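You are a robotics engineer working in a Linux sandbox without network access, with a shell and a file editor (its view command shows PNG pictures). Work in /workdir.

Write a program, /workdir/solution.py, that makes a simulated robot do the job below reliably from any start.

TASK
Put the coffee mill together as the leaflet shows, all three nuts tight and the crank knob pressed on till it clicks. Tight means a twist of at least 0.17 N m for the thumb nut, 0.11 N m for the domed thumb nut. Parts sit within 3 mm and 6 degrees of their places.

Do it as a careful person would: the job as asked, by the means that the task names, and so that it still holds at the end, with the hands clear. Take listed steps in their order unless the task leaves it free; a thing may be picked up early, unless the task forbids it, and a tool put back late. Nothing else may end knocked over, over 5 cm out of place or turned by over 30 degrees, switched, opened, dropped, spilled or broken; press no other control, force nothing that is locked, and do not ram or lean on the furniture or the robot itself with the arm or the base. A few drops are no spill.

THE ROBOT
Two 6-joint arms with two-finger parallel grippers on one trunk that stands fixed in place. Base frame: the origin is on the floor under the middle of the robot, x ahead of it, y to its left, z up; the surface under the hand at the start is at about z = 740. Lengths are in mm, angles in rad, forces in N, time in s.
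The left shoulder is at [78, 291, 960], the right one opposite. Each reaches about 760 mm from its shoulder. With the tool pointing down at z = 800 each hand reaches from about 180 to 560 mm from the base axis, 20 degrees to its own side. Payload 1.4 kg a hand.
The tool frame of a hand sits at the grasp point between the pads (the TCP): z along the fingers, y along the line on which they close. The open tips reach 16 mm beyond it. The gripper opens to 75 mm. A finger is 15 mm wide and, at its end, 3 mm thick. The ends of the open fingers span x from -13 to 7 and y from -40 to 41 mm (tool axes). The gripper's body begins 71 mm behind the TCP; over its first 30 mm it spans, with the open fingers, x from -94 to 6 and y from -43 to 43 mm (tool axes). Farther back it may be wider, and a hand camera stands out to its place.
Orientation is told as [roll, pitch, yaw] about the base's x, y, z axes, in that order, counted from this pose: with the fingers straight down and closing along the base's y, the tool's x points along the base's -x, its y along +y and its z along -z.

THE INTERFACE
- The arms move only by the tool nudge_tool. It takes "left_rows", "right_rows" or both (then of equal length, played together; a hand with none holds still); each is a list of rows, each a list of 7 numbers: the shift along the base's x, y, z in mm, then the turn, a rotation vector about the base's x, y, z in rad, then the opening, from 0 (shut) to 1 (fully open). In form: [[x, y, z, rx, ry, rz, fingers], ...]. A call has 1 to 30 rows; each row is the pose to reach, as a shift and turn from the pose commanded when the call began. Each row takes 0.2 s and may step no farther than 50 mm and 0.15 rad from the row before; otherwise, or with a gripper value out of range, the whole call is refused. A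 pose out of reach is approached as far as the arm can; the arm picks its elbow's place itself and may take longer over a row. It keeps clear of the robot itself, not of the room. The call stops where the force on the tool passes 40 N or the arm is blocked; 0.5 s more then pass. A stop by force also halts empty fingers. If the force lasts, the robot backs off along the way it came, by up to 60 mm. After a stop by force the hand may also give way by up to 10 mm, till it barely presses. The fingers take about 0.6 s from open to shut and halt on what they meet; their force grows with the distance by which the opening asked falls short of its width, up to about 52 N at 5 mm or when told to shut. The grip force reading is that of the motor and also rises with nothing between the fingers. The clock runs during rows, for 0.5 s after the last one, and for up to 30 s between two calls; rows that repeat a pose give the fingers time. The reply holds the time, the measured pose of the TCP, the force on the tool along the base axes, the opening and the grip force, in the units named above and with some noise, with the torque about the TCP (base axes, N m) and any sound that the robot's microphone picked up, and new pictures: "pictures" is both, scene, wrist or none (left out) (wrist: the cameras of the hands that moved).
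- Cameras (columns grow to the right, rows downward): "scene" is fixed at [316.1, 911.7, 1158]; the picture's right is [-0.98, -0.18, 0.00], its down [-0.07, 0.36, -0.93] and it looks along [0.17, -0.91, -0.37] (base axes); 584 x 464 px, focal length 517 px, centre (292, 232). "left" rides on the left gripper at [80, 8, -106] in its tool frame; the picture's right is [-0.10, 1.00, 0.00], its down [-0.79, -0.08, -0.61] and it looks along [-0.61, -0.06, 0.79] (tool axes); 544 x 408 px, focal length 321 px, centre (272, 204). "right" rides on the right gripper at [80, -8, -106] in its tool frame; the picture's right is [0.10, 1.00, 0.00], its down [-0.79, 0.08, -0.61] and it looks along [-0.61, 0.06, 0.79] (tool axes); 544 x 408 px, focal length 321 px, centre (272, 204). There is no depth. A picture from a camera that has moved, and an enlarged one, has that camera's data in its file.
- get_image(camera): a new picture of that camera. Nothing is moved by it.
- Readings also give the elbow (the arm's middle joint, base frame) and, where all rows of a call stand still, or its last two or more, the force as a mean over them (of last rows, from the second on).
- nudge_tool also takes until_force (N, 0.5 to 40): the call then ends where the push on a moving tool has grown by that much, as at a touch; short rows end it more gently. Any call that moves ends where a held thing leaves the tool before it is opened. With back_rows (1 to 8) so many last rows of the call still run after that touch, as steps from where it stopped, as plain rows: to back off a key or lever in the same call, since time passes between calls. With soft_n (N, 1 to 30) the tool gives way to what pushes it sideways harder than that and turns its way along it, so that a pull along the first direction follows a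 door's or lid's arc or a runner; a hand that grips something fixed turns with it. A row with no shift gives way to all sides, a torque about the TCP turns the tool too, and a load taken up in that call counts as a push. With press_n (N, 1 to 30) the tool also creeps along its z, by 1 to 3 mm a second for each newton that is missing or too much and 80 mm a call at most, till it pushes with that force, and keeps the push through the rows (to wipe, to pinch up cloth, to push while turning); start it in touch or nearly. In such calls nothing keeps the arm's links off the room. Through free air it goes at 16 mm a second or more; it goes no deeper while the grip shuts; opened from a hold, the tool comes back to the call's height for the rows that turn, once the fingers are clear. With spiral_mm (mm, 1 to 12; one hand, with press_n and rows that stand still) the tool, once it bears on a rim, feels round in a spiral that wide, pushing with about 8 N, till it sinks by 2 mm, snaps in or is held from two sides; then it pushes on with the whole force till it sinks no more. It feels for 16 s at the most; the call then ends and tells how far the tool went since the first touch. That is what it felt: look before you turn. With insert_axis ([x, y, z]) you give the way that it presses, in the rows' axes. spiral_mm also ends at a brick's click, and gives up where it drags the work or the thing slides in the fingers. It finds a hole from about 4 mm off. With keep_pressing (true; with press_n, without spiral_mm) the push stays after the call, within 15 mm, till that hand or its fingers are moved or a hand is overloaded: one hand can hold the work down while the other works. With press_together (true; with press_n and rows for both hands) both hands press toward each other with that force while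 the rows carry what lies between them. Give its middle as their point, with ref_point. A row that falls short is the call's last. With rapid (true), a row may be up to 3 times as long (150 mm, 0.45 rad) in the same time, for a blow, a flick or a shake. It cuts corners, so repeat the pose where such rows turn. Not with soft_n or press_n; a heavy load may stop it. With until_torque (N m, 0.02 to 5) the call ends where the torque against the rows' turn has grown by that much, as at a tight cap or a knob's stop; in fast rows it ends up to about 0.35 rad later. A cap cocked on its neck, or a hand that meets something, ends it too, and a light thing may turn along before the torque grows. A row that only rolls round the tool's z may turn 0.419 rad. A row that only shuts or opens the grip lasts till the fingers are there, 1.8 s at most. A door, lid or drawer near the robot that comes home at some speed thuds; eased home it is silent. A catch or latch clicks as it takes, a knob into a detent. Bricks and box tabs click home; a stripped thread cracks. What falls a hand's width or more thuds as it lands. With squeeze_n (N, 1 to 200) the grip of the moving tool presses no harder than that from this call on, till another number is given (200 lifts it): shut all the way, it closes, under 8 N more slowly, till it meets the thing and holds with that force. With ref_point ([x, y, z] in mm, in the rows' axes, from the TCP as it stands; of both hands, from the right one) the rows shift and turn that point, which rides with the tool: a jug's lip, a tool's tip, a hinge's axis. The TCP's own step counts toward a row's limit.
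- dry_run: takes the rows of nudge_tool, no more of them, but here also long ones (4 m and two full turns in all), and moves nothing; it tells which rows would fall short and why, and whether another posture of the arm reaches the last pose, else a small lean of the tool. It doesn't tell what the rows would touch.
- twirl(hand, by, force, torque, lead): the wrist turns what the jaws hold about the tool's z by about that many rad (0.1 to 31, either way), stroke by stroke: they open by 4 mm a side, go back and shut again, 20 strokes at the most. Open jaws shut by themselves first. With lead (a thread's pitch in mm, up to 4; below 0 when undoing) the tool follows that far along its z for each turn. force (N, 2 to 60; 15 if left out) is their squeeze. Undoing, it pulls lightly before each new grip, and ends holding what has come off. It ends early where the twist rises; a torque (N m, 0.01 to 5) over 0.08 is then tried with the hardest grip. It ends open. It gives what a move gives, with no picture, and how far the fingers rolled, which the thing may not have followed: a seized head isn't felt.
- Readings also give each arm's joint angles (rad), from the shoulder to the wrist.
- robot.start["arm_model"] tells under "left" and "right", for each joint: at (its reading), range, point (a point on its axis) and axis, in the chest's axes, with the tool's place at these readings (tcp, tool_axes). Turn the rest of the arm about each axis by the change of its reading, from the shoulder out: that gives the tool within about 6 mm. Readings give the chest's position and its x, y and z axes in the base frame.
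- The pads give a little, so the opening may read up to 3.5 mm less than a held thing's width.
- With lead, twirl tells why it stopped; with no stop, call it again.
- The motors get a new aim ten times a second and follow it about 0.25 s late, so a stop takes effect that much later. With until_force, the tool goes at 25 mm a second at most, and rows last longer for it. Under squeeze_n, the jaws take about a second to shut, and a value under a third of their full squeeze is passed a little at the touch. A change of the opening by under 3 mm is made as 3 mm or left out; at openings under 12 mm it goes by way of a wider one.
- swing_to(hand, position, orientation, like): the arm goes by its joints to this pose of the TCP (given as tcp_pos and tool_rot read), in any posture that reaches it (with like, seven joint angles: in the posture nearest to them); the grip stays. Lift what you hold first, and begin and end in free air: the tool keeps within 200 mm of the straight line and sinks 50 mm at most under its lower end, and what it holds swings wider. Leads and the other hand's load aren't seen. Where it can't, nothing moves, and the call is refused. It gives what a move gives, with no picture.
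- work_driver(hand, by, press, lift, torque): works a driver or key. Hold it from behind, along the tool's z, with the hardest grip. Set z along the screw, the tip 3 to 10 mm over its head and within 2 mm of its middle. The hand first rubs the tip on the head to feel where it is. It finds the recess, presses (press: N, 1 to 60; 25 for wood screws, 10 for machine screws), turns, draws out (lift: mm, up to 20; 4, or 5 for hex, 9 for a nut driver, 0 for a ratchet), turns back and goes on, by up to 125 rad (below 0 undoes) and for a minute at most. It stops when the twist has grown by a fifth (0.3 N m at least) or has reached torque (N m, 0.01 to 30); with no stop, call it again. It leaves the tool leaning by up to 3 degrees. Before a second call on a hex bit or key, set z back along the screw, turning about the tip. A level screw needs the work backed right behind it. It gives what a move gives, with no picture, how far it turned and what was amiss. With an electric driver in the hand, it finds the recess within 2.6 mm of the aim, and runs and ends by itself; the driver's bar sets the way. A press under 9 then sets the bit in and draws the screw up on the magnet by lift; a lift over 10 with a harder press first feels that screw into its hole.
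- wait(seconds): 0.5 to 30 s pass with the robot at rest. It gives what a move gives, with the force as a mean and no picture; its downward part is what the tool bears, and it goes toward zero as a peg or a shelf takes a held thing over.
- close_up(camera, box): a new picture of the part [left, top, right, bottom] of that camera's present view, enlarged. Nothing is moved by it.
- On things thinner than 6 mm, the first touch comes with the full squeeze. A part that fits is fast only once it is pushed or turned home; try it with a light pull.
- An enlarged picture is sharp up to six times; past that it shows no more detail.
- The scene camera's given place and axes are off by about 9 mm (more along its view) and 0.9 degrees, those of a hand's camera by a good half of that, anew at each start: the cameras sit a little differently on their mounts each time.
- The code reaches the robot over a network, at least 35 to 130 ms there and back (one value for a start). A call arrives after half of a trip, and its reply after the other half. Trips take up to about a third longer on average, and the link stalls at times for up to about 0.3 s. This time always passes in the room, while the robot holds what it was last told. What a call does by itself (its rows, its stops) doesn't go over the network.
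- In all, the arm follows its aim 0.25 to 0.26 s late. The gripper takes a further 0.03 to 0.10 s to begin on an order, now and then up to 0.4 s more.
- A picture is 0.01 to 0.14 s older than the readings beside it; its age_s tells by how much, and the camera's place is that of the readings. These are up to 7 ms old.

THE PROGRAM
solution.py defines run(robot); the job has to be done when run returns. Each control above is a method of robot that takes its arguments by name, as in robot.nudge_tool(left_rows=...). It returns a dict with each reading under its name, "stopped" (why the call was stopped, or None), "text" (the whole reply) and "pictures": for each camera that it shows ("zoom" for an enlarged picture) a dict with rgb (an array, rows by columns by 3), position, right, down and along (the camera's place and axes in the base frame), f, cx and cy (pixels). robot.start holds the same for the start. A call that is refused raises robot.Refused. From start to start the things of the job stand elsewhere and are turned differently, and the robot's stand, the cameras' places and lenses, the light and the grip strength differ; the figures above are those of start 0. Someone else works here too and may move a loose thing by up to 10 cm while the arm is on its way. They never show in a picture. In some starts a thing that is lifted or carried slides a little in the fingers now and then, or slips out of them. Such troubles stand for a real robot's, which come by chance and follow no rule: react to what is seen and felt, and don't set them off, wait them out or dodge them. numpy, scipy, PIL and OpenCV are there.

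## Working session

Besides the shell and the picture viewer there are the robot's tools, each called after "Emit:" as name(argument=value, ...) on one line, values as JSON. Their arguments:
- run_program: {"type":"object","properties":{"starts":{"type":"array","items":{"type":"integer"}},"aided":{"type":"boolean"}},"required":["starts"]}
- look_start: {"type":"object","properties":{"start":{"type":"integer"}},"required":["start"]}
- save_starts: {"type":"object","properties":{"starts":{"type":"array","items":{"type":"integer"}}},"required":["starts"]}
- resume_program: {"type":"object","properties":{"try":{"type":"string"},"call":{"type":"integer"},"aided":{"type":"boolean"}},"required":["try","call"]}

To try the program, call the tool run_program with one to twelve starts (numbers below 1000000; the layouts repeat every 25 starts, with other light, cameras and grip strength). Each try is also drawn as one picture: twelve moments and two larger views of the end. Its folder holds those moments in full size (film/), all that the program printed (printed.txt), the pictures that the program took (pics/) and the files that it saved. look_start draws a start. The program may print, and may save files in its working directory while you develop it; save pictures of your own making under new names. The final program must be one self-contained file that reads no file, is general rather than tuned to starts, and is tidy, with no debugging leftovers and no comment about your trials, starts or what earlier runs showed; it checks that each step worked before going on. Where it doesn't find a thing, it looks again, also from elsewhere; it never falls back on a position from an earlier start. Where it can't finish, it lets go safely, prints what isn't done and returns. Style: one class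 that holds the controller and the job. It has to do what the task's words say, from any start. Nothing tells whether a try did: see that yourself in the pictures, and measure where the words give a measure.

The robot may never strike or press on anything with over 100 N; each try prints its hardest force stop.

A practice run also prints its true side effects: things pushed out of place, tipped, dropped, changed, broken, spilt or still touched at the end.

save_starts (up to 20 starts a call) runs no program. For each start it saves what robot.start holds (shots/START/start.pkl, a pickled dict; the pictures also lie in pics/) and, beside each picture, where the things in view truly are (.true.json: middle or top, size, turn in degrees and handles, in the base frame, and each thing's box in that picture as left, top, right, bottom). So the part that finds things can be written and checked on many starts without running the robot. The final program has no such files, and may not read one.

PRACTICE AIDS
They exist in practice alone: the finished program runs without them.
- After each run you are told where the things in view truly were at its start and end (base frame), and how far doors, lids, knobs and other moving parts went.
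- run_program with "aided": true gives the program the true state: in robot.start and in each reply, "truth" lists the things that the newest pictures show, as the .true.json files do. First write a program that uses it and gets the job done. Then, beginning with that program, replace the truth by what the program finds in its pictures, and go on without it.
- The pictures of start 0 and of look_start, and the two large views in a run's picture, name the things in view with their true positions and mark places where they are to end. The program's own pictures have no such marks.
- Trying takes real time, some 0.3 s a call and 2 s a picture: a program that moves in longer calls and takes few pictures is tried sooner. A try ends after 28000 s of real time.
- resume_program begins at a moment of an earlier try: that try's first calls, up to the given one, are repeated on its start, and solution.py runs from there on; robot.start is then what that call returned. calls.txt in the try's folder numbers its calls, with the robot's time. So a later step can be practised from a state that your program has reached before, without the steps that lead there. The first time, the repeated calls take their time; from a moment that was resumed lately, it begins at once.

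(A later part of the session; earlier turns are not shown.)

```bash
cd /workdir; ls; ls src tools exp old; wc -l src/*.py
```

```text
exp
old
pics
runs
shots
solution.py
src
start0
tools
viz
exp:
e1.py
e2.py
e3.py
e4.py
e5.py
jc.py
p1.py
p10.py
p11.py
p12.py
p13.py
p14.py
p15.py
p16.py
p17.py
p18.py
p19.py
p2.py
p20.py
p3.py
p4.py
p5.py
p6.py
p7.py
p8.py
p9.py
ph.py
s1.py
slide.py

old:
a1.py
a2.py
a3.py
a4.py
a5.py
a6.py
a7.py
a8.py
a9.py
an5.py
an6.py
b1.py
b2.py
b3.py
b4.py
b5.py
b5x.py
c1.py
c2.py
cams9.pkl
hop.py
ph.py
slide.py
src_ctx5

src:
a_geom.py
b_arm.py
c_vis.py
c_wfind.py
d_core.py
dev.py
e_plan.py
f_find.py

tools:
__pycache__
b.sh
col.py
col2.py
cover.py
devbase.py
geo.py
kin.py
mk.sh
mont.py
off.py
plot.py
sv.py
t1.py
t2.py
t3.py
t4.py
tab.py
vis.py
  239 src/a_geom.py
  125 src/b_arm.py
  216 src/c_vis.py
  139 src/c_wfind.py
  169 src/d_core.py
   44 src/dev.py
  112 src/e_plan.py
  194 src/f_find.py
 1238 total
```

```bash
cd /workdir; cat src/a_geom.py src/b_arm.py
```

```text
"""Put the coffee mill together.

The parts are found by fitting their outlines to the hand cameras' pictures, and the same
pictures calibrate the arms.  Lengths are in mm, angles in rad, poses are 4 x 4 matrices.
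"""
import copy
import functools
import itertools
import math
from types import SimpleNamespace as Record

import cv2
import numpy as np
from scipy.spatial import ConvexHull, cKDTree
from scipy.spatial.transform import Rotation

TABLE = 740.0
DEG = math.pi / 180


# ---------------------------------------------------------------- poses

def shift(x=0.0, y=0.0, z=0.0):
    pose = np.eye(4)
    pose[:3, 3] = x, y, z
    return pose


def turn(axis, angle):
    """A turn about the x, y or z axis (0, 1 or 2)."""
    i, j = (axis + 1) % 3, (axis + 2) % 3
    pose = np.eye(4)
    pose[i, i] = pose[j, j] = math.cos(angle)
    pose[j, i] = math.sin(angle)
    pose[i, j] = -pose[j, i]
    return pose


def placed(position, rotation):
    pose = shift(*position)
    pose[:3, :3] = rotation
    return pose


def standing(x, y, z, yaw=0.0):
    return shift(x, y, z) @ turn(2, yaw)


def inverse(pose):
    return placed(-pose[:3, :3].T @ pose[:3, 3], pose[:3, :3].T)


def carry(pose, points):
    return np.asarray(points, float) @ pose[:3, :3].T + pose[:3, 3]


def displaced(pose, twist):
    """The pose after a shift and a turn about its own origin, both in the outer axes."""
    rotation = cv2.Rodrigues(np.array(twist[3:], float))[0]
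    return placed(pose[:3, 3] + twist[:3], rotation @ pose[:3, :3])


def twist_between(start, end):
    rotation = Rotation.from_matrix(end[:3, :3] @ start[:3, :3].T).as_rotvec()
    return np.r_[end[:3, 3] - start[:3, 3], rotation]


def raised(pose, height):
    return shift(z=height) @ pose


def yaw_of(pose):
    return math.atan2(pose[1, 0] - pose[0, 1], pose[0, 0] + pose[1, 1])


def lean_of(pose):
    return math.acos(np.clip(pose[2, 2], -1, 1))


def upright(pose):
    return standing(*pose[:3, 3], yaw_of(pose))


def wrapped(angle, period=2 * math.pi):
    return (angle + period / 2) % period - period / 2


def length(vector):
    return float(np.linalg.norm(vector))


def both_axes(rotation):
    """Turns twists, where the rotation turns vectors."""
    return np.kron(np.eye(2), rotation)


def pointing(yaw=0.0, pitch=0.0, roll=0.0):
    """A hand's orientation: fingers down at zero, swung away from the camera by pitch."""
    return turn(2, yaw) @ turn(1, -pitch) @ turn(0, roll) @ turn(1, math.pi)


# ---------------------------------------------------------------- solids

def box(x0, x1, y0, y1, z0, z1):
    return Record(round=False, low=np.array([x0, y0, z0], float), high=np.array([x1, y1, z1], float))


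def lathe(profile, frame=np.eye(4), rims=None):
    """A solid of revolution from (radius, z) pairs; rims names those that are sharp edges."""
    r, z = np.array(profile, float).T
    return Record(round=True, r=r, z=z, frame=frame, rims=range(len(r)) if rims is None else rims)


def disc(radius, z0, z1, x=0.0, y=0.0):
    return lathe([(radius, z0), (radius, z1)], shift(x, y))


def inside(solid, points, margin):
    if not solid.round:
        return ((points > solid.low - margin) & (points < solid.high + margin)).all(-1)
    local = carry(inverse(solid.frame), points)
    z = local[..., 2]
    near = np.hypot(local[..., 0], local[..., 1]) < np.interp(z, solid.z, solid.r) + margin
    return near & (z > solid.z[0] - margin) & (z < solid.z[-1] + margin)


def filled(shape, points, margin=-0.15):
    result = np.zeros(points.shape[:-1], bool)
    for solid in shape.solids:
        result |= inside(solid, points, margin)
    for hole in shape.holes:
        result &= ~inside(hole, points, -margin)
    return result


def segment(a, b, step):
    """Points along a straight edge, and its direction at each."""
    size = length(b - a)
    count = round(size / step)
    share = (np.arange(count) + 0.5) / max(count, 1)
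    return a + (b - a) * share[:, None], np.tile((b - a) / max(size, 1e-9), (count, 1))


def circle(radius, z, step):
    angle = np.linspace(0, 2 * math.pi, max(12, int(2 * math.pi * radius / step)), endpoint=False)
    cos, sin = np.cos(angle), np.sin(angle)
    return np.c_[radius * cos, radius * sin, np.full(len(angle), z)], np.c_[-sin, cos, 0 * cos]


def solid_edges(solid, eye, step):
    """The sharp edges of a solid and, if an eye is given, its contours as seen from there."""
    if not solid.round:
        corners = [np.array(c) for c in itertools.product(*zip(solid.low, solid.high))]
        return [segment(a, b, step) for a, b in itertools.combinations(corners, 2) if (a != b).sum() == 1]
    r, z = solid.r, solid.z
    found = [circle(r[i], z[i], step) for i in solid.rims]
    if eye is not None:
        eye = carry(inverse(solid.frame), eye)
        for i in np.flatnonzero(np.diff(z) > 0.5):
            cos = (r[i] + (r[i + 1] - r[i]) / (z[i + 1] - z[i]) * (eye[2] - z[i])) / (length(eye[:2]) + 1e-6)
            for side in (-1, 1) if abs(cos) < 1 else ():
                angle = math.atan2(eye[1], eye[0]) + side * math.acos(cos)
                out = np.array([math.cos(angle), math.sin(angle)])
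                found.append(segment(np.r_[out * r[i], z[i]], np.r_[out * r[i + 1], z[i + 1]], step))
    return [(carry(solid.frame, p), d @ solid.frame[:3, :3].T) for p, d in found]


def shape_edges(shape, eye, step):
    found = [e for s in shape.solids for e in solid_edges(s, eye, step)]
    found += [e for s in shape.holes for e in solid_edges(s, None, step)]
    return np.concatenate([e[0] for e in found]), np.concatenate([e[1] for e in found])


def solid_skin(solid, step):
    """Points all over the surface of a solid."""
    def spread(a, b):
        return np.linspace(a, b, 2 + int(np.linalg.norm(np.subtract(b, a)) / step))
    if not solid.round:
        grid = np.stack(np.meshgrid(*map(spread, solid.low, solid.high)), -1).reshape(-1, 3)
        return grid[~inside(solid, grid, -0.01)]
    profile = np.c_[np.r_[0, solid.r, 0], np.r_[solid.z[0], solid.z, solid.z[-1]]]
    rings = [circle(r, z, step)[0] for a, b in zip(profile, profile[1:]) for r, z in spread(a, b)[1:]]
    return carry(solid.frame, np.concatenate(rings))


def make_shape(solids, holes=(), step=4.0):
    shape = Record(solids=list(solids), holes=list(holes))
    skin = np.concatenate([solid_skin(s, step) for s in shape.solids + shape.holes])
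    shape.skin = skin[filled(shape, skin, 0.05)]
    shape.pieces = [points[ConvexHull(points).vertices] for points in (solid_skin(s, 6) for s in shape.solids)]
    shape.low, shape.high = shape.skin.min(0), shape.skin.max(0)
    shape.middle = (shape.low + shape.high) / 2
    shape.reach = np.linalg.norm(shape.skin - shape.middle, axis=1).max() + 1
    shape.radius = np.linalg.norm(shape.skin[:, :2], axis=1).max()
    return shape


# ---------------------------------------------------------------- the mill's parts

STUDS = [(52.5, 52.5), (-52.5, -52.5)]
FRONTWARD = shift(z=23) @ turn(0, math.pi / 2)
CRANK_ARM = 84.5
SHAPES = {
    'case': make_shape(
        [box(-73, 73, -73, 73, 0.2, 8.8), box(-65, 65, -65, 65, 8.8, 89)]
        + [disc(2.9, 89, 107.5, *stud) for stud in STUDS],
        [box(-30.4, 30.4, -65, 32, 8.8, 51), disc(22.5, 77, 89), disc(5.7, 58, 77)], step=5),
    'drawer': make_shape(
        [box(-29, 29, -33, 62, 0.3, 39.5), box(-35, 35, -40, -33, 0.3, 46.3),
         lathe([(3.7, 40), (3.7, 53.5)], FRONTWARD), lathe([(8.5, 53.5), (8.5, 61.7)], FRONTWARD)],
        [box(-25, 25, -33, 58.5, 4, 39.5)]),
    'ring': make_shape([disc(21.9, 0.3, 23.7)], [lathe([(14.4, 0.3), (14.4, 20.8), (17.5, 23.7)])]),
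    'spindle': make_shape(
        [disc(4.9, 0.3, 17), lathe([(13.7, 17), (7.5, 37.3)]), disc(4.9, 37.3, 102.5),
         box(-3.4, 3.4, -3.4, 3.4, 102.5, 113.2), disc(3, 113.2, 129.6)], step=3),
    'hopper': make_shape(
        [box(-63, 63, -63, 63, 0.2, 3.5), lathe([(26, 3.5), (38.3, 31), (38.4, 40.2)], rims=[0, 2])],
        [lathe([(21.7, 0.2), (35.2, 31), (35.3, 40.2)], rims=[0, 2])]
        + [disc(3.6, 0.2, 3.5, *stud) for stud in STUDS]),
    'nut': make_shape([disc(7.9, 0.3, 12.4), disc(11, 12.4, 23.7)], [disc(3.2, 0.3, 23.7)], step=3),
    'lid': make_shape([disc(30, 0.3, 5.6), disc(39.5, 5.6, 9.2), disc(10.9, 9.2, 22)], [disc(5.5, 0.3, 22)]),
    'bush': make_shape([disc(9, 0.5, 9.5)], [disc(5.55, 0.5, 9.5)], step=3),
    'wheel': make_shape([disc(18, 0.5, 7.5)], [disc(5.55, 0.5, 7.5)]),
    'crank': make_shape(
        [disc(10.8, 0.3, 10), box(8, 79, -5.5, 5.5, 0.3, 6), disc(8.9, 0.3, 6.3, CRANK_ARM),
         disc(3.9, 6.3, 20.8, CRANK_ARM)], [box(-3.8, 3.8, -3.8, 3.8, 0.3, 10)], step=3),
    'washer': make_shape([disc(10, 0.5, 2.5)], [disc(3.55, 0.5, 2.5)], step=3),
    'dome': make_shape(
        [disc(12, 0.3, 14.4), lathe([(9.4, 14.4), (8.2, 18.5), (5, 22), (0.1, 23)], rims=[0])], step=3),
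    'knob': make_shape(
        [lathe([(9.1, 0.3), (8.5, 7), (13.7, 14), (15.3, 20), (14.6, 26), (10.9, 31), (7.6, 33.2)],
               rims=[0, 6])], step=3),
    'block': make_shape([box(-25, 25, -76, 24, 0.3, 25), box(-3.5, 3.5, -67, -37, 25, 33)]),
    'rack': make_shape(
        [box(-127, 127, -44, 44, 0.3, 20)] + [disc(6, 20, 125 if x > 100 else 98, x, y)
                                              for x in range(-105, 106, 42) for y in (-22, 22)], step=7),
}


# ---------------------------------------------------------------- the arms

AXES = [2, 1, 1, 1, 0, 2]
LINKS = [shift(20, 0, 0), shift(0, 0, 264), shift(245, 0, 60), shift(0, 0, -74), np.eye(4),
         shift(-44, 0, -166.3) @ turn(1, math.pi)]
LOWEST = np.array([-2.5, -1.536, -1.536, -3.107, -1.536, -2.06])
HIGHEST = np.array([2.5, 2.059, 1.483, -0.035, 1.536, 2.06])
# How far a joint's aim must lead it, forward and backward, before friction lets it follow.
LEAD_UP = np.array([6, 13, 12.5, 9, 9.3, 6.6]) * 1e-3
LEAD_DOWN = np.array([6.3, 21, 14, 10, 6.6, 6]) * 1e-3
# Backlash between a joint's reading and its link; gravity takes up most of it in the middle joints.
PLAY = np.array([4, 0, 1, 1, 3, 2]) * 1e-3
# An arm's calibration: shift and tilt of its foot, zero of each joint, place of the camera.
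CALIBRATION_MEAN = np.r_[0, 0, 0, 0, -0.015, np.zeros(12)]
CALIBRATION_SPREAD = np.r_[[6] * 3, [0.012] * 2, [0.03] * 6, [4.5] * 3, [0.005] * 3]


def joint_frames(foot, angles):
    """The frame of each joint, and last that of the tool."""
    frames = [foot]
    for axis, angle, link in zip(AXES, angles, LINKS):
        frames.append(frames[-1] @ turn(axis, angle) @ link)
    return frames


def joint_angles(foot, tool):
    """The angles that put the tool at this pose, and how far they stay inside their range."""
    wrist = inverse(foot) @ tool @ inverse(LINKS[5])
    x, y, z = wrist[:3, 3]
    swing = math.atan2(y, x)
    r = turn(2, -swing) @ wrist
    pitch = math.atan2(r[0, 2], r[2, 2])
    out, up = math.hypot(x, y) - 20 + 74 * math.sin(pitch), z + 74 * math.cos(pitch)
    upper, fore, span = 264, math.hypot(245, 60), math.hypot(out, up)
    cos = (span ** 2 - upper ** 2 - fore ** 2) / (2 * upper * fore)
    bend = math.acos(max(-1, min(1, cos)))
    shoulder = math.atan2(out, up) - math.atan2(fore * math.sin(bend), upper + fore * math.cos(bend))
    elbow = bend - math.atan2(245, 60)
    angles = np.array([swing, shoulder, elbow, pitch - shoulder - elbow,
                       -math.asin(max(-1, min(1, r[1, 2]))), math.atan2(r[1, 0], r[1, 1])])
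    room = min((angles - LOWEST).min(), (HIGHEST - angles).min(), (bend - 0.3) / 2)
    return angles, room


def joint_effects(frames, point):
    """The twist of a point on the hand for a turn of each joint, as columns."""
    axes = np.array([f[:3, axis] for f, axis in zip(frames, AXES)])
    pivots = np.array([f[:3, 3] for f in frames[:6]])
    return np.r_[np.cross(axes, point - pivots).T, axes.T]


def rigid_effects(pivot, axes, point):
    """The twist of a point for shifts along, and turns about, axes through a pivot, as columns."""
    return np.block([[axes, np.cross(axes.T, point - pivot).T], [np.zeros((3, 3)), axes]])


def joint_leads(angles, way):
    """How far each aim must lead its joint; the shoulder's friction grows with the arm's reach."""
    reach = joint_frames(np.eye(4), angles)[4][:2, 3]
    return np.where(way > 0, LEAD_UP, -LEAD_DOWN) * np.r_[1, np.clip(length(reach) / 325, 0.75, 1.5), np.ones(4)]


def true_foot(arm):
    return displaced(arm.foot, np.r_[arm.calibration[:5], 0])


def camera_mount(arm):
    return displaced(arm.mount, arm.calibration[11:])


def link_angles(arm, readings, push):
    return readings + arm.calibration[5:11] - PLAY * push


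def body_distance(points):
    """The least distance from the points to the robot's platform and the feet of its arms."""
    x, y, z = points[:, 0], np.abs(points[:, 1]), points[:, 2]
    platform = np.linalg.norm(np.maximum([x - 160, y - 430, z - 838], 0), axis=0)
    foot = np.linalg.norm(np.maximum([np.hypot(x - 60, y - 300) - 55, z - 973], 0), axis=0)
    return min(platform.min(), foot.min())


@functools.lru_cache(maxsize=None)
def hand_hulls(opening):
    """The hand as convex pieces in the tool frame: corner points and face planes of each."""
    def slab(x0, x1, y0, y1, z0, z1):
        return list(itertools.product((x0, x1), (y0, y1), (z0, z1)))
    # Sections of a finger: z, far edge, and thickness at the near and at the far edge.
    sections = [(15.5, -4.5, 2.3, 2.3), (-12.7, -28, 7.5, 5), (-36, -50, 17, 8), (-49, -94, 23, 12),
                (-57, -94, 23, 23)]
    pieces = []
    for side in (-1, 1):
        for pair in zip(sections, sections[1:]):
            pieces.append([(x, side * (opening / 2 + w), z) for z, far, near_w, far_w in pair
                           for x, w in ((8, 0), (8, near_w), (far, 0), (far, far_w))])
    pieces += [slab(-96, 8, -44, 44, -90, -57), slab(-94, -10, -35, 35, -200, -90),
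               slab(-10, 99, -24, 24, -126, -88)]
    return [Record(corners=np.array(p, float), planes=np.unique(ConvexHull(p).equations.round(5), axis=0))
            for p in pieces]


def hull_distance(hulls, points):
    """The least distance, or a little less, from the pieces to any of the points."""
    least = 60.0
    for hull in hulls:
        low, high = hull.corners.min(0) - least, hull.corners.max(0) + least
        near = points[((points > low - 1) & (points < high + 1)).all(1)]
        if len(near):
            least = min(least, max(0.0, (near @ hull.planes[:, :3].T + hull.planes[:, 3]).max(1).min()))
    return least


def behind_hulls(hulls, points, eye, margin):
    """Which of the points one of the pieces hides from the eye."""
    hidden = np.zeros(len(points), bool)
    for hull in hulls:
        at_point = points @ hull.planes[:, :3].T + hull.planes[:, 3] - margin
        rate = hull.planes[:, :3] @ eye + hull.planes[:, 3] - margin - at_point
        crossing = -at_point / np.where(np.abs(rate) < 1e-9, 1e-9, rate)
        enter = np.where(rate < 0, crossing, 0).max(1)
        leave = np.where(rate >= 0, crossing, 1).min(1)
        hidden |= np.maximum(enter, 0) < np.minimum(leave, 1)
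    return hidden
```

```bash
cd /workdir; cat src/c_vis.py src/c_wfind.py
```

```text
# ---------------------------------------------------------------- pictures

MARCH = np.r_[0.6, 1.2, 2, np.arange(3, 230, 2.5)]
FINGER_WIRE = np.array([(7.7, 2, 15.3), (7.7, 7.4, -12.7), (7.9, 22.4, -49.2), (8, 0, 15),
                        (-5.5, 0, 13.3), (-45.6, 1.8, -33.4)])


def make_view(picture, camera, tool, opening):
    """A hand camera's picture, with the poses of the camera and of the hand that hides part of it."""
    rgb = np.asarray(picture['rgb'])
    image = cv2.GaussianBlur(np.sqrt(rgb.astype(np.float32) * 255 + 400), (0, 0), 0.7)
    return Record(rgb=rgb, image=image, f=picture['f'], centre=np.array([picture['cx'], picture['cy']]),
                  size=np.array(rgb.shape[1::-1]), camera=camera, tool=tool, opening=opening,
                  hulls=hand_hulls(round(opening))[:-1], field=None, tints=None)


def project(view, points):
    local = carry(inverse(view.camera), points)
    return local[..., :2] / np.maximum(local[..., 2:], 1) * view.f + view.centre


def sight_lines(view, pixels):
    flat = (np.asarray(pixels, float) - view.centre) / view.f
    return np.concatenate([flat, np.ones(flat.shape[:-1] + (1,))], -1) @ view.camera[:3, :3].T


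def on_level(view, pixels, z):
    lines = sight_lines(view, pixels)
    return view.camera[:3, 3] + lines * ((z - view.camera[2, 3]) / np.minimum(lines[..., 2:], -1e-3))


def sample(image, pixels):
    pixels = np.atleast_2d(pixels - 0.5).astype(np.float32)
    return cv2.remap(image, pixels[..., 0], pixels[..., 1], cv2.INTER_LINEAR, borderMode=cv2.BORDER_REPLICATE)


def behind_shape(shape, pose, points, eye):
    back = inverse(pose)
    points = carry(back, points)
    lines = carry(back, eye) - points
    lines /= np.linalg.norm(lines, axis=1)[:, None]
    along = ((shape.middle - points) * lines).sum(1)
    miss = np.linalg.norm(points + lines * along[:, None] - shape.middle, axis=1)
    hidden = (miss < shape.reach) & (along > -shape.reach)
    if hidden.any():
        steps = np.maximum(along[hidden] - shape.reach, 0)[:, None] + MARCH[MARCH < 2 * shape.reach]
        hidden[hidden] = filled(shape, points[hidden, None] + lines[hidden, None] * steps[..., None]).any(1)
    return hidden


def in_sight(view, points, blockers):
    """Which points show in the picture, past the hand and the (shape, pose) pairs."""
    pixels = project(view, points)
    seen = ((pixels > 3) & (pixels < view.size - 3)).all(1)
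    eye, back = view.camera[:3, 3], inverse(view.tool)
    seen[seen] = ~behind_hulls(view.hulls, carry(back, points[seen]), carry(back, eye), 0.7)
    for shape, pose in blockers:
        seen[seen] = ~behind_shape(shape, pose, points[seen], eye)
    return seen


def edge_normals(view, points, directions):
    """Where edge points lie in the picture, the edges' normals there, and the pixels per mm along them."""
    pixels = project(view, points)
    along = (project(view, points + 0.05 * directions) - pixels) / 0.05
    stretch = np.linalg.norm(along, axis=1) + 1e-9
    return pixels, np.c_[-along[:, 1], along[:, 0]] / stretch[:, None], stretch


def alone(shape):
    return [(shape, np.eye(4))]


def outline(view, body, pose, others=(), spacing=4.0):
    """The edge points that should show of a body, a list of (shape, pose within the body) pairs."""
    eye = view.camera[:3, 3]
    parts = [(shape, pose @ place) for shape, place in body]
    scale = view.f / min(length(carry(place, shape.middle) - eye) for shape, place in parts)
    points, directions = [], []
    for shape, place in parts:
        local = shape_edges(shape, carry(inverse(place), eye), spacing / scale)
        points.append(carry(place, local[0]))
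        directions.append(local[1] @ place[:3, :3].T)
    points = np.concatenate(points)
    pixels, normals, stretch = edge_normals(view, points, np.concatenate(directions))
    seen = stretch > 0.2 * scale
    seen[seen] = in_sight(view, points[seen], [*parts, *others])
    return Record(points=points[seen], pixels=pixels[seen], normals=normals[seen], scale=scale)


def edges_across(view, pixels, normals, width):
    """The three strongest edges within `width` pixels along each normal: offsets and strengths."""
    steps = np.arange(-width - 2, width + 3)
    line = pixels[:, None] + normals[:, None] * steps[:, None]
    aside = np.c_[normals[:, 1], -normals[:, 0]][:, None]
    profile = sum(sample(view.image, line + k * aside) for k in (-1.5, 0, 1.5)) / 3
    slope = np.linalg.norm(profile[:, 2:] - profile[:, :-2], axis=2) / 2
    before, here, after = slope[:, :-2], slope[:, 1:-1], slope[:, 2:]
    strength = np.where((here > before) & (here >= after), here, 0)
    offset = steps[2:-2] + 0.5 * (before - after) / np.minimum(before - 2 * here + after, -1e-6) * (strength > 0)
    best = np.argsort(-strength, 1)[:, :3]
    return np.take_along_axis(offset, best, 1), np.take_along_axis(strength, best, 1)


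def pixel_effects(view, points, pixels, normals, origin):
    """How far each edge point moves along its normal for a twist about the origin."""
    depth = carry(inverse(view.camera), points)[:, 2:]
    slant = -((pixels - view.centre) / view.f * normals).sum(1)
    push = np.c_[normals, slant] * view.f / depth @ view.camera[:3, :3].T
    return np.c_[push, np.cross(points - origin, push)]


def match_edges(effects, offsets, strengths, stiffness, pull, width, blur):
    """The twist that best lays the edge points on edges, against a spring that holds the prior."""
    twist = np.zeros(effects.shape[1])
    rows = np.arange(len(effects))
    for spread in np.geomspace(max(width * 0.6, blur), max(width * 0.25, blur), 7):
        miss = offsets - (effects @ twist)[:, None]
        fitness = np.clip((strengths - 1) / 8, 0, 1) ** 0.7 / (1 + (miss / spread) ** 2) ** 2
        best = fitness.argmax(1)
        weight = fitness[rows, best] / (2 * blur) ** 2
        information = effects.T @ (effects * weight[:, None])
        twist = np.linalg.solve(information + stiffness, effects.T @ (weight * offsets[rows, best]) + pull)
    hits = (np.abs(offsets - (effects @ twist)[:, None]) < 1.6 * blur) & (strengths > 2)
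    return twist, information, hits.any(1)


def refine(view, body, pose, spread, others=(), widths=(3, 1.5, 0.8), prior=None):
    """Fit a body's pose to the picture, searching the given widths (mm) in turn.

    spread is the doubt, in the prior pose's own axes, of its three shifts and three turns.
    """
    prior = pose if prior is None else prior
    axes = both_axes(prior[:3, :3])
    stiffness = axes @ np.diag(np.array(spread, float) ** -2) @ axes.T
    for width in widths:
        edge = outline(view, body, pose, others)
        if len(edge.points) < 10:
            return Record(pose=pose, support=0.0, count=0, information=np.zeros((6, 6)))
        width, blur = max(2, round(width * edge.scale)), max(0.75, 0.22 * edge.scale)
        effects = pixel_effects(view, edge.points, edge.pixels, edge.normals, pose[:3, 3])
        twist, information, hits = match_edges(effects, *edges_across(view, edge.pixels, edge.normals, width),
                                               stiffness, stiffness @ twist_between(pose, prior), width, blur)
        pose = displaced(pose, twist)
    return Record(pose=pose, support=hits.mean(), count=len(hits), information=information)


def edge_field(image, blur):
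    """Edge direction at each pixel as a double angle, of length near one at any clear edge."""
    dx, dy = cv2.Sobel(image, cv2.CV_32F, 1, 0) / 8, cv2.Sobel(image, cv2.CV_32F, 0, 1) / 8
    cos, sin = (dx * dx - dy * dy).sum(2), (2 * dx * dy).sum(2)
    return cv2.GaussianBlur(np.dstack([cos, sin]) / (np.hypot(cos, sin) + 12)[..., None], (0, 0), blur)


def doubled(normals):
    return np.c_[normals[:, 0] ** 2 - normals[:, 1] ** 2, 2 * normals[:, 0] * normals[:, 1]]


def seek(view, body, pose, radius, others=()):
    """Slide a body across the line of sight, by up to `radius` mm, to where it best meets edges."""
    edge = outline(view, body, pose, others)
    if len(edge.points) < 10:
        return pose
    if view.field is None:
        view.field = edge_field(view.image, max(1.2, 0.4 * edge.scale))
    reach = int(radius * edge.scale) + 1
    field = np.pad(view.field, ((reach, reach), (reach, reach), (0, 0)))
    score = np.zeros((2 * reach + 1, 2 * reach + 1), np.float32)
    for (u, v), direction in zip(edge.pixels.astype(int), doubled(edge.normals).astype(np.float32)):
        score += field[v:v + 2 * reach + 1, u:u + 2 * reach + 1] @ direction
    step = np.array(cv2.minMaxLoc(score)[3]) - reach
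    depth = carry(inverse(view.camera), edge.points)[:, 2].mean()
    return shift(*view.camera[:3, :2] @ step * depth / view.f) @ pose


def finger_edges(opening, camera_y):
    """Points on the fingers' edges that the hand's own camera sees, with their directions."""
    found = []
    for side in (-1, 1):
        wire = FINGER_WIRE * (1, side, 1) + (0, side * opening / 2, 0)
        runs = [(0, 1), (1, 2)] + [(3, 4), (4, 5)] * int(side * camera_y < opening / 2 - 6)
        found += [segment(0.93 * wire[a] + 0.07 * wire[b], 0.13 * wire[a] + 0.87 * wire[b], 1.5) for a, b in runs]
    return np.concatenate([f[0] for f in found]), np.concatenate([f[1] for f in found])


def fit_mount(views, mount):
    """Where the camera sits on the hand, from pictures of its fingers at several openings."""
    views = [copy.copy(view) for view in views]
    wires = [finger_edges(view.opening, mount[1, 3]) for view in views]
    grid = np.stack(np.meshgrid(*[np.arange(-14, 14.1, 1.0)] * 3), -1).reshape(-1, 3)
    score = -(grid ** 2).sum(1) / 100
    for view, (points, directions) in zip(views, wires):
        view.camera = mount
        normals = edge_normals(view, points[::2], directions[::2])[1]
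        seen = sample(edge_field(view.image, 1.2), project(view, points[::2] - grid[:, None]))
        score += (seen * doubled(normals)).sum((1, 2))
    twist = np.r_[grid[score.argmax()], 0, 0, 0]
    stiffness = np.diag(CALIBRATION_SPREAD[11:] ** -2)
    for width in (4, 3, 2, 2):
        parts = []
        for view, (points, directions) in zip(views, wires):
            view.camera = displaced(mount, twist)
            pixels, normals, _ = edge_normals(view, points, directions)
            parts.append((-pixel_effects(view, points, pixels, normals, view.camera[:3, 3]),
                          *edges_across(view, pixels, normals, width)))
        step, information, hits = match_edges(*map(np.concatenate, zip(*parts)), stiffness, -stiffness @ twist,
                                              width, 0.75)
        twist = twist + step
    return Record(twist=twist, information=information, support=hits.mean())


def loosened(information, spread):
    """The information that is left of a fit when errors of this size come on top."""
    return np.linalg.solve(np.eye(6) + information @ np.diag(np.square(spread)), information)




# ---------------------------------------------------------------- searching the table

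CELL = 2.0
WHOLE_TABLE = np.array([(130.0, -420.0), (790.0, 560.0)])
# Colours against the table's, as logarithms of red / green, blue / green and green: mean and spread.
RED = ((1.05, -0.17, -1.5), (0.3, 0.25, 0.8))
BRASS = ((0.25, -1.1, -0.6), (0.17, 0.4, 0.7))
BLUE = ((-0.42, 0.58, -1.2), (0.25, 0.22, 0.7))
BLACK = ((0.0, 0.03, -1.4), (0.07, 0.14, 0.45))
STEEL = ((0.0, 0.0, -0.3), (0.07, 0.14, 0.7))
WOOD = ((0.36, -0.35, -1.2), (0.16, 0.35, 0.7))
DARK_WOOD = ((0.19, -0.08, -1.1), (0.08, 0.16, 0.4))
# For each kind of thing: its colour, into how many like sectors it divides as seen from above
# (0 if it is round), and the score from which it counts as found.
LOOKS = {'lid': (BRASS, 0, 1.2), 'hopper': (RED, 4, 1.1), 'case': (WOOD, 4, 0.8), 'rack': (WOOD, 2, 0.7),
         'drawer': (WOOD, 1, 1.1), 'block': (WOOD, 1, 0.9), 'ring': (BLACK, 0, 1.2), 'wheel': (BLACK, 0, 1.2),
         'knob': (DARK_WOOD, 0, 1.1), 'nut': (BRASS, 0, 1.2), 'bush': (BLUE, 0, 1.2), 'crank': (STEEL, 1, 1.0),
         'dome': (STEEL, 0, 1.1), 'washer': (BRASS, 0, 1.2)}
# How far a close look may correct a thing's pose, where that differs from the rule: shifts and turns.
DOUBTS = {'case': (6, 6, 3, 0.02, 0.02, 0.03), 'spindle': (4, 4, 2, 0.008, 0.008, 0.05),
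          'crank': (4, 4, 2, 0.015, 0.03, 0.08)}
ON_THE_BLOCK = {'spindle': shift(z=8), 'washer': shift(0, -52, 33)}
# Places to look from: bearing and distance from the arm's foot, the hand's yaw and pitch, its opening.
VIEWPOINTS = {'left': [(30, 320, -90, 0, 40), (30, 260, -60, 30, 20), (0, 410, -95, 0, 0), (-15, 320, 90, 0, 0),
                       (-30, 320, -30, 0, 0), (-60, 260, 60, 30, 0)],
              'right': [(0, 320, 60, 15, 40), (30, 320, -90, 0, 20), (60, 320, -60, 30, 0), (45, 320, 80, 0, 0),
                        (25, 410, 70, 10, 0), (10, 320, 30, 20, 0)]}


def uncovered(view, blockers):
    """A mask of the pixels that neither the hand nor the (shape, pose) pairs cover."""
    mask = np.pad(np.ones(view.size[::-1] - 4, np.uint8), 2)
    pieces = [carry(view.tool, hull.corners) for hull in view.hulls[:-1]]
    for piece in pieces + [carry(pose, piece) for shape, pose in blockers for piece in shape.pieces]:
        piece = piece[carry(inverse(view.camera), piece)[:, 2] > 10]
        if len(piece):
            cv2.fillConvexPoly(mask, cv2.convexHull(project(view, piece).astype(np.int32)), 0)
    return cv2.erode(mask, np.ones((5, 5), np.uint8)).astype(np.float32)


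def level_grid(area, z, cell):
    return np.dstack(np.broadcast_arrays(*np.meshgrid(*[np.arange(*span, cell) for span in area.T]), z))


def tints(view):
    """The picture's colours against the table's, which is the commonest light grey on its level."""
    logs = np.log(view.rgb.astype(np.float32) + 4)
    pixels = project(view, level_grid(WHOLE_TABLE, TABLE, 8))
    seen = sample(logs, pixels)[sample(uncovered(view, ()), pixels) > 0.5]
    grey = seen[np.ptp(seen, axis=1) < 0.3]
    if len(grey) > 20:
        logs -= np.median(grey[grey[:, 1] > np.percentile(grey[:, 1], 95) - 0.35], axis=0)
    return np.dstack([logs[..., 0] - logs[..., 1], logs[..., 2] - logs[..., 1], logs[..., 1]])


def colour_match(view, colour):
    """How well each pixel fits a colour; steel is as grey as the table, and is told by its glints."""
    if view.tints is None:
        view.tints = tints(view)
    match = 1 / (1 + (((view.tints - np.float32(colour[0])) / np.float32(colour[1])) ** 2 @ np.float32([0.25] * 3)) ** 2)
    if colour is STEEL:
        light = cv2.GaussianBlur(view.tints[..., 2], (0, 0), 0.8)
        contrast = cv2.morphologyEx(light, cv2.MORPH_GRADIENT, np.ones((5, 5), np.uint8))
        match *= np.clip(contrast / 0.25 - 0.4, 0, 1)
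    return match


@functools.lru_cache(maxsize=None)
def top_pattern(kind):
    """What a thing shows from above, height by height: level edges, its bulk and the moat round it."""
    def some(points, count):
        return points[np.random.default_rng(0).permutation(len(points))[:count]]
    shape = SHAPES[kind]
    points, directions = shape_edges(shape, None, max(2.0, shape.reach / 9))
    keep = (np.abs(directions[:, 2]) < 0.01) & (points[:, 2] > 2)
    keep &= ~behind_shape(shape, np.eye(4), points, shape.middle + (0, 0, 1e5))
    points, directions, levels = points[keep], directions[keep], []
    while len(points) > 0.15 * keep.sum():
        z = max(np.unique(points[:, 2]), key=lambda z: (np.abs(points[:, 2] - z) < 1).sum())
        here = np.abs(points[:, 2] - z) < 1
        grid = level_grid(np.array([shape.low[:2] - 16, shape.high[:2] + 16]), z - 1.5, 1.5).reshape(-1, 3)
        bulk = np.any([inside(solid, grid, -1) for solid in shape.solids], axis=0)
        gap = cKDTree(shape.skin[:, :2]).query(grid[:, :2])[0]
        levels.append(Record(z=z, edge=points[here], normals=directions[here][:, [1, 0, 2]] * (-1, 1, 0),
                             bulk=some(grid[bulk], 24), moat=some(grid[(gap > 10) & (gap < 16)], 24)))
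        points, directions = points[~here], directions[~here]
    return levels


def plan_layer(views, masks, matches, area, z):
    """The views' mean on a level grid, in three planes: two for edge directions, one for the colour."""
    grid = level_grid(area, z, CELL).astype(np.float32)
    total, weights = 0, 0.35
    for view, mask, match in zip(views, masks, matches):
        local = cv2.transform(grid, inverse(view.camera)[:3])
        depth = np.maximum(local[..., 2], 1)
        pixels = np.dstack([local[..., i] / depth * float(view.f) + float(view.centre[i]) for i in (0, 1)])
        weight = sample(mask, pixels) * np.minimum(1, (350 / depth) ** 2)
        field = edge_field(sample(view.image, pixels), 0.6)
        total = total + weight * np.array([field[..., 0], field[..., 1], sample(match, pixels)])
        weights = weights + weight
    return total / weights


def pattern_scores(levels, layers, pose, reach):
    """How well the pattern, turned about the pose's origin, fits at each cell that is `reach` from the rim."""
    rows, columns = np.array(layers[0].shape[1:]) - 2 * reach
    scores = np.zeros((rows, columns), np.float32)
    edge_count = sum(len(level.edge) for level in levels)
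    for level, layer in zip(levels, layers):
        directions = doubled(level.normals @ pose[:3, :3].T) / edge_count
        share = len(level.edge) / edge_count / 24
        for plane, points, weights in ((0, level.edge, directions[:, 0]), (1, level.edge, directions[:, 1]),
                                       (2, level.bulk, 0.6 * share), (2, level.moat, -0.5 * share)):
            cells = np.round(carry(pose, points)[:, :2] / CELL).astype(int) + reach
            for (i, j), weight in zip(cells, np.broadcast_to(weights, len(cells))):
                cv2.scaleAdd(layer[plane, j:j + rows, i:i + columns], weight, scores, scores)
    return scores


def vote(views, kind, blockers=(), area=WHOLE_TABLE, z=TABLE, count=3):
    """The likeliest places of a thing that stands upright with its middle in the area: (score, pose) pairs."""
    shape, levels, (colour, sectors, _) = SHAPES[kind], top_pattern(kind), LOOKS[kind]
    radius = np.linalg.norm((shape.skin - shape.middle)[:, :2], axis=1).max()
    reach = int((radius + 18) / CELL)
    masks, matches = [uncovered(view, blockers) for view in views], [colour_match(view, colour) for view in views]
    wider = area + np.array([[-reach], [reach]]) * CELL
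    layers = [plan_layer(views, masks, matches, wider, z + level.z) for level in levels]
    poses = [turn(2, yaw) @ shift(*-shape.middle[:2])
             for yaw in (np.arange(0, 2 * math.pi / sectors, 6 / radius) if sectors else [0.0])]
    scores = np.array([pattern_scores(levels, layers, pose, reach) for pose in poses])
    best, found = scores.max(0), []
    for _ in range(count):
        _, score, _, (i, j) = cv2.minMaxLoc(best)
        found.append((score, shift(*area[0] + CELL * np.array([i, j]), z) @ poses[scores[:, j, i].argmax()]))
        cv2.circle(best, (i, j), int(radius / CELL) + 3, -1, -1)
    return found
```

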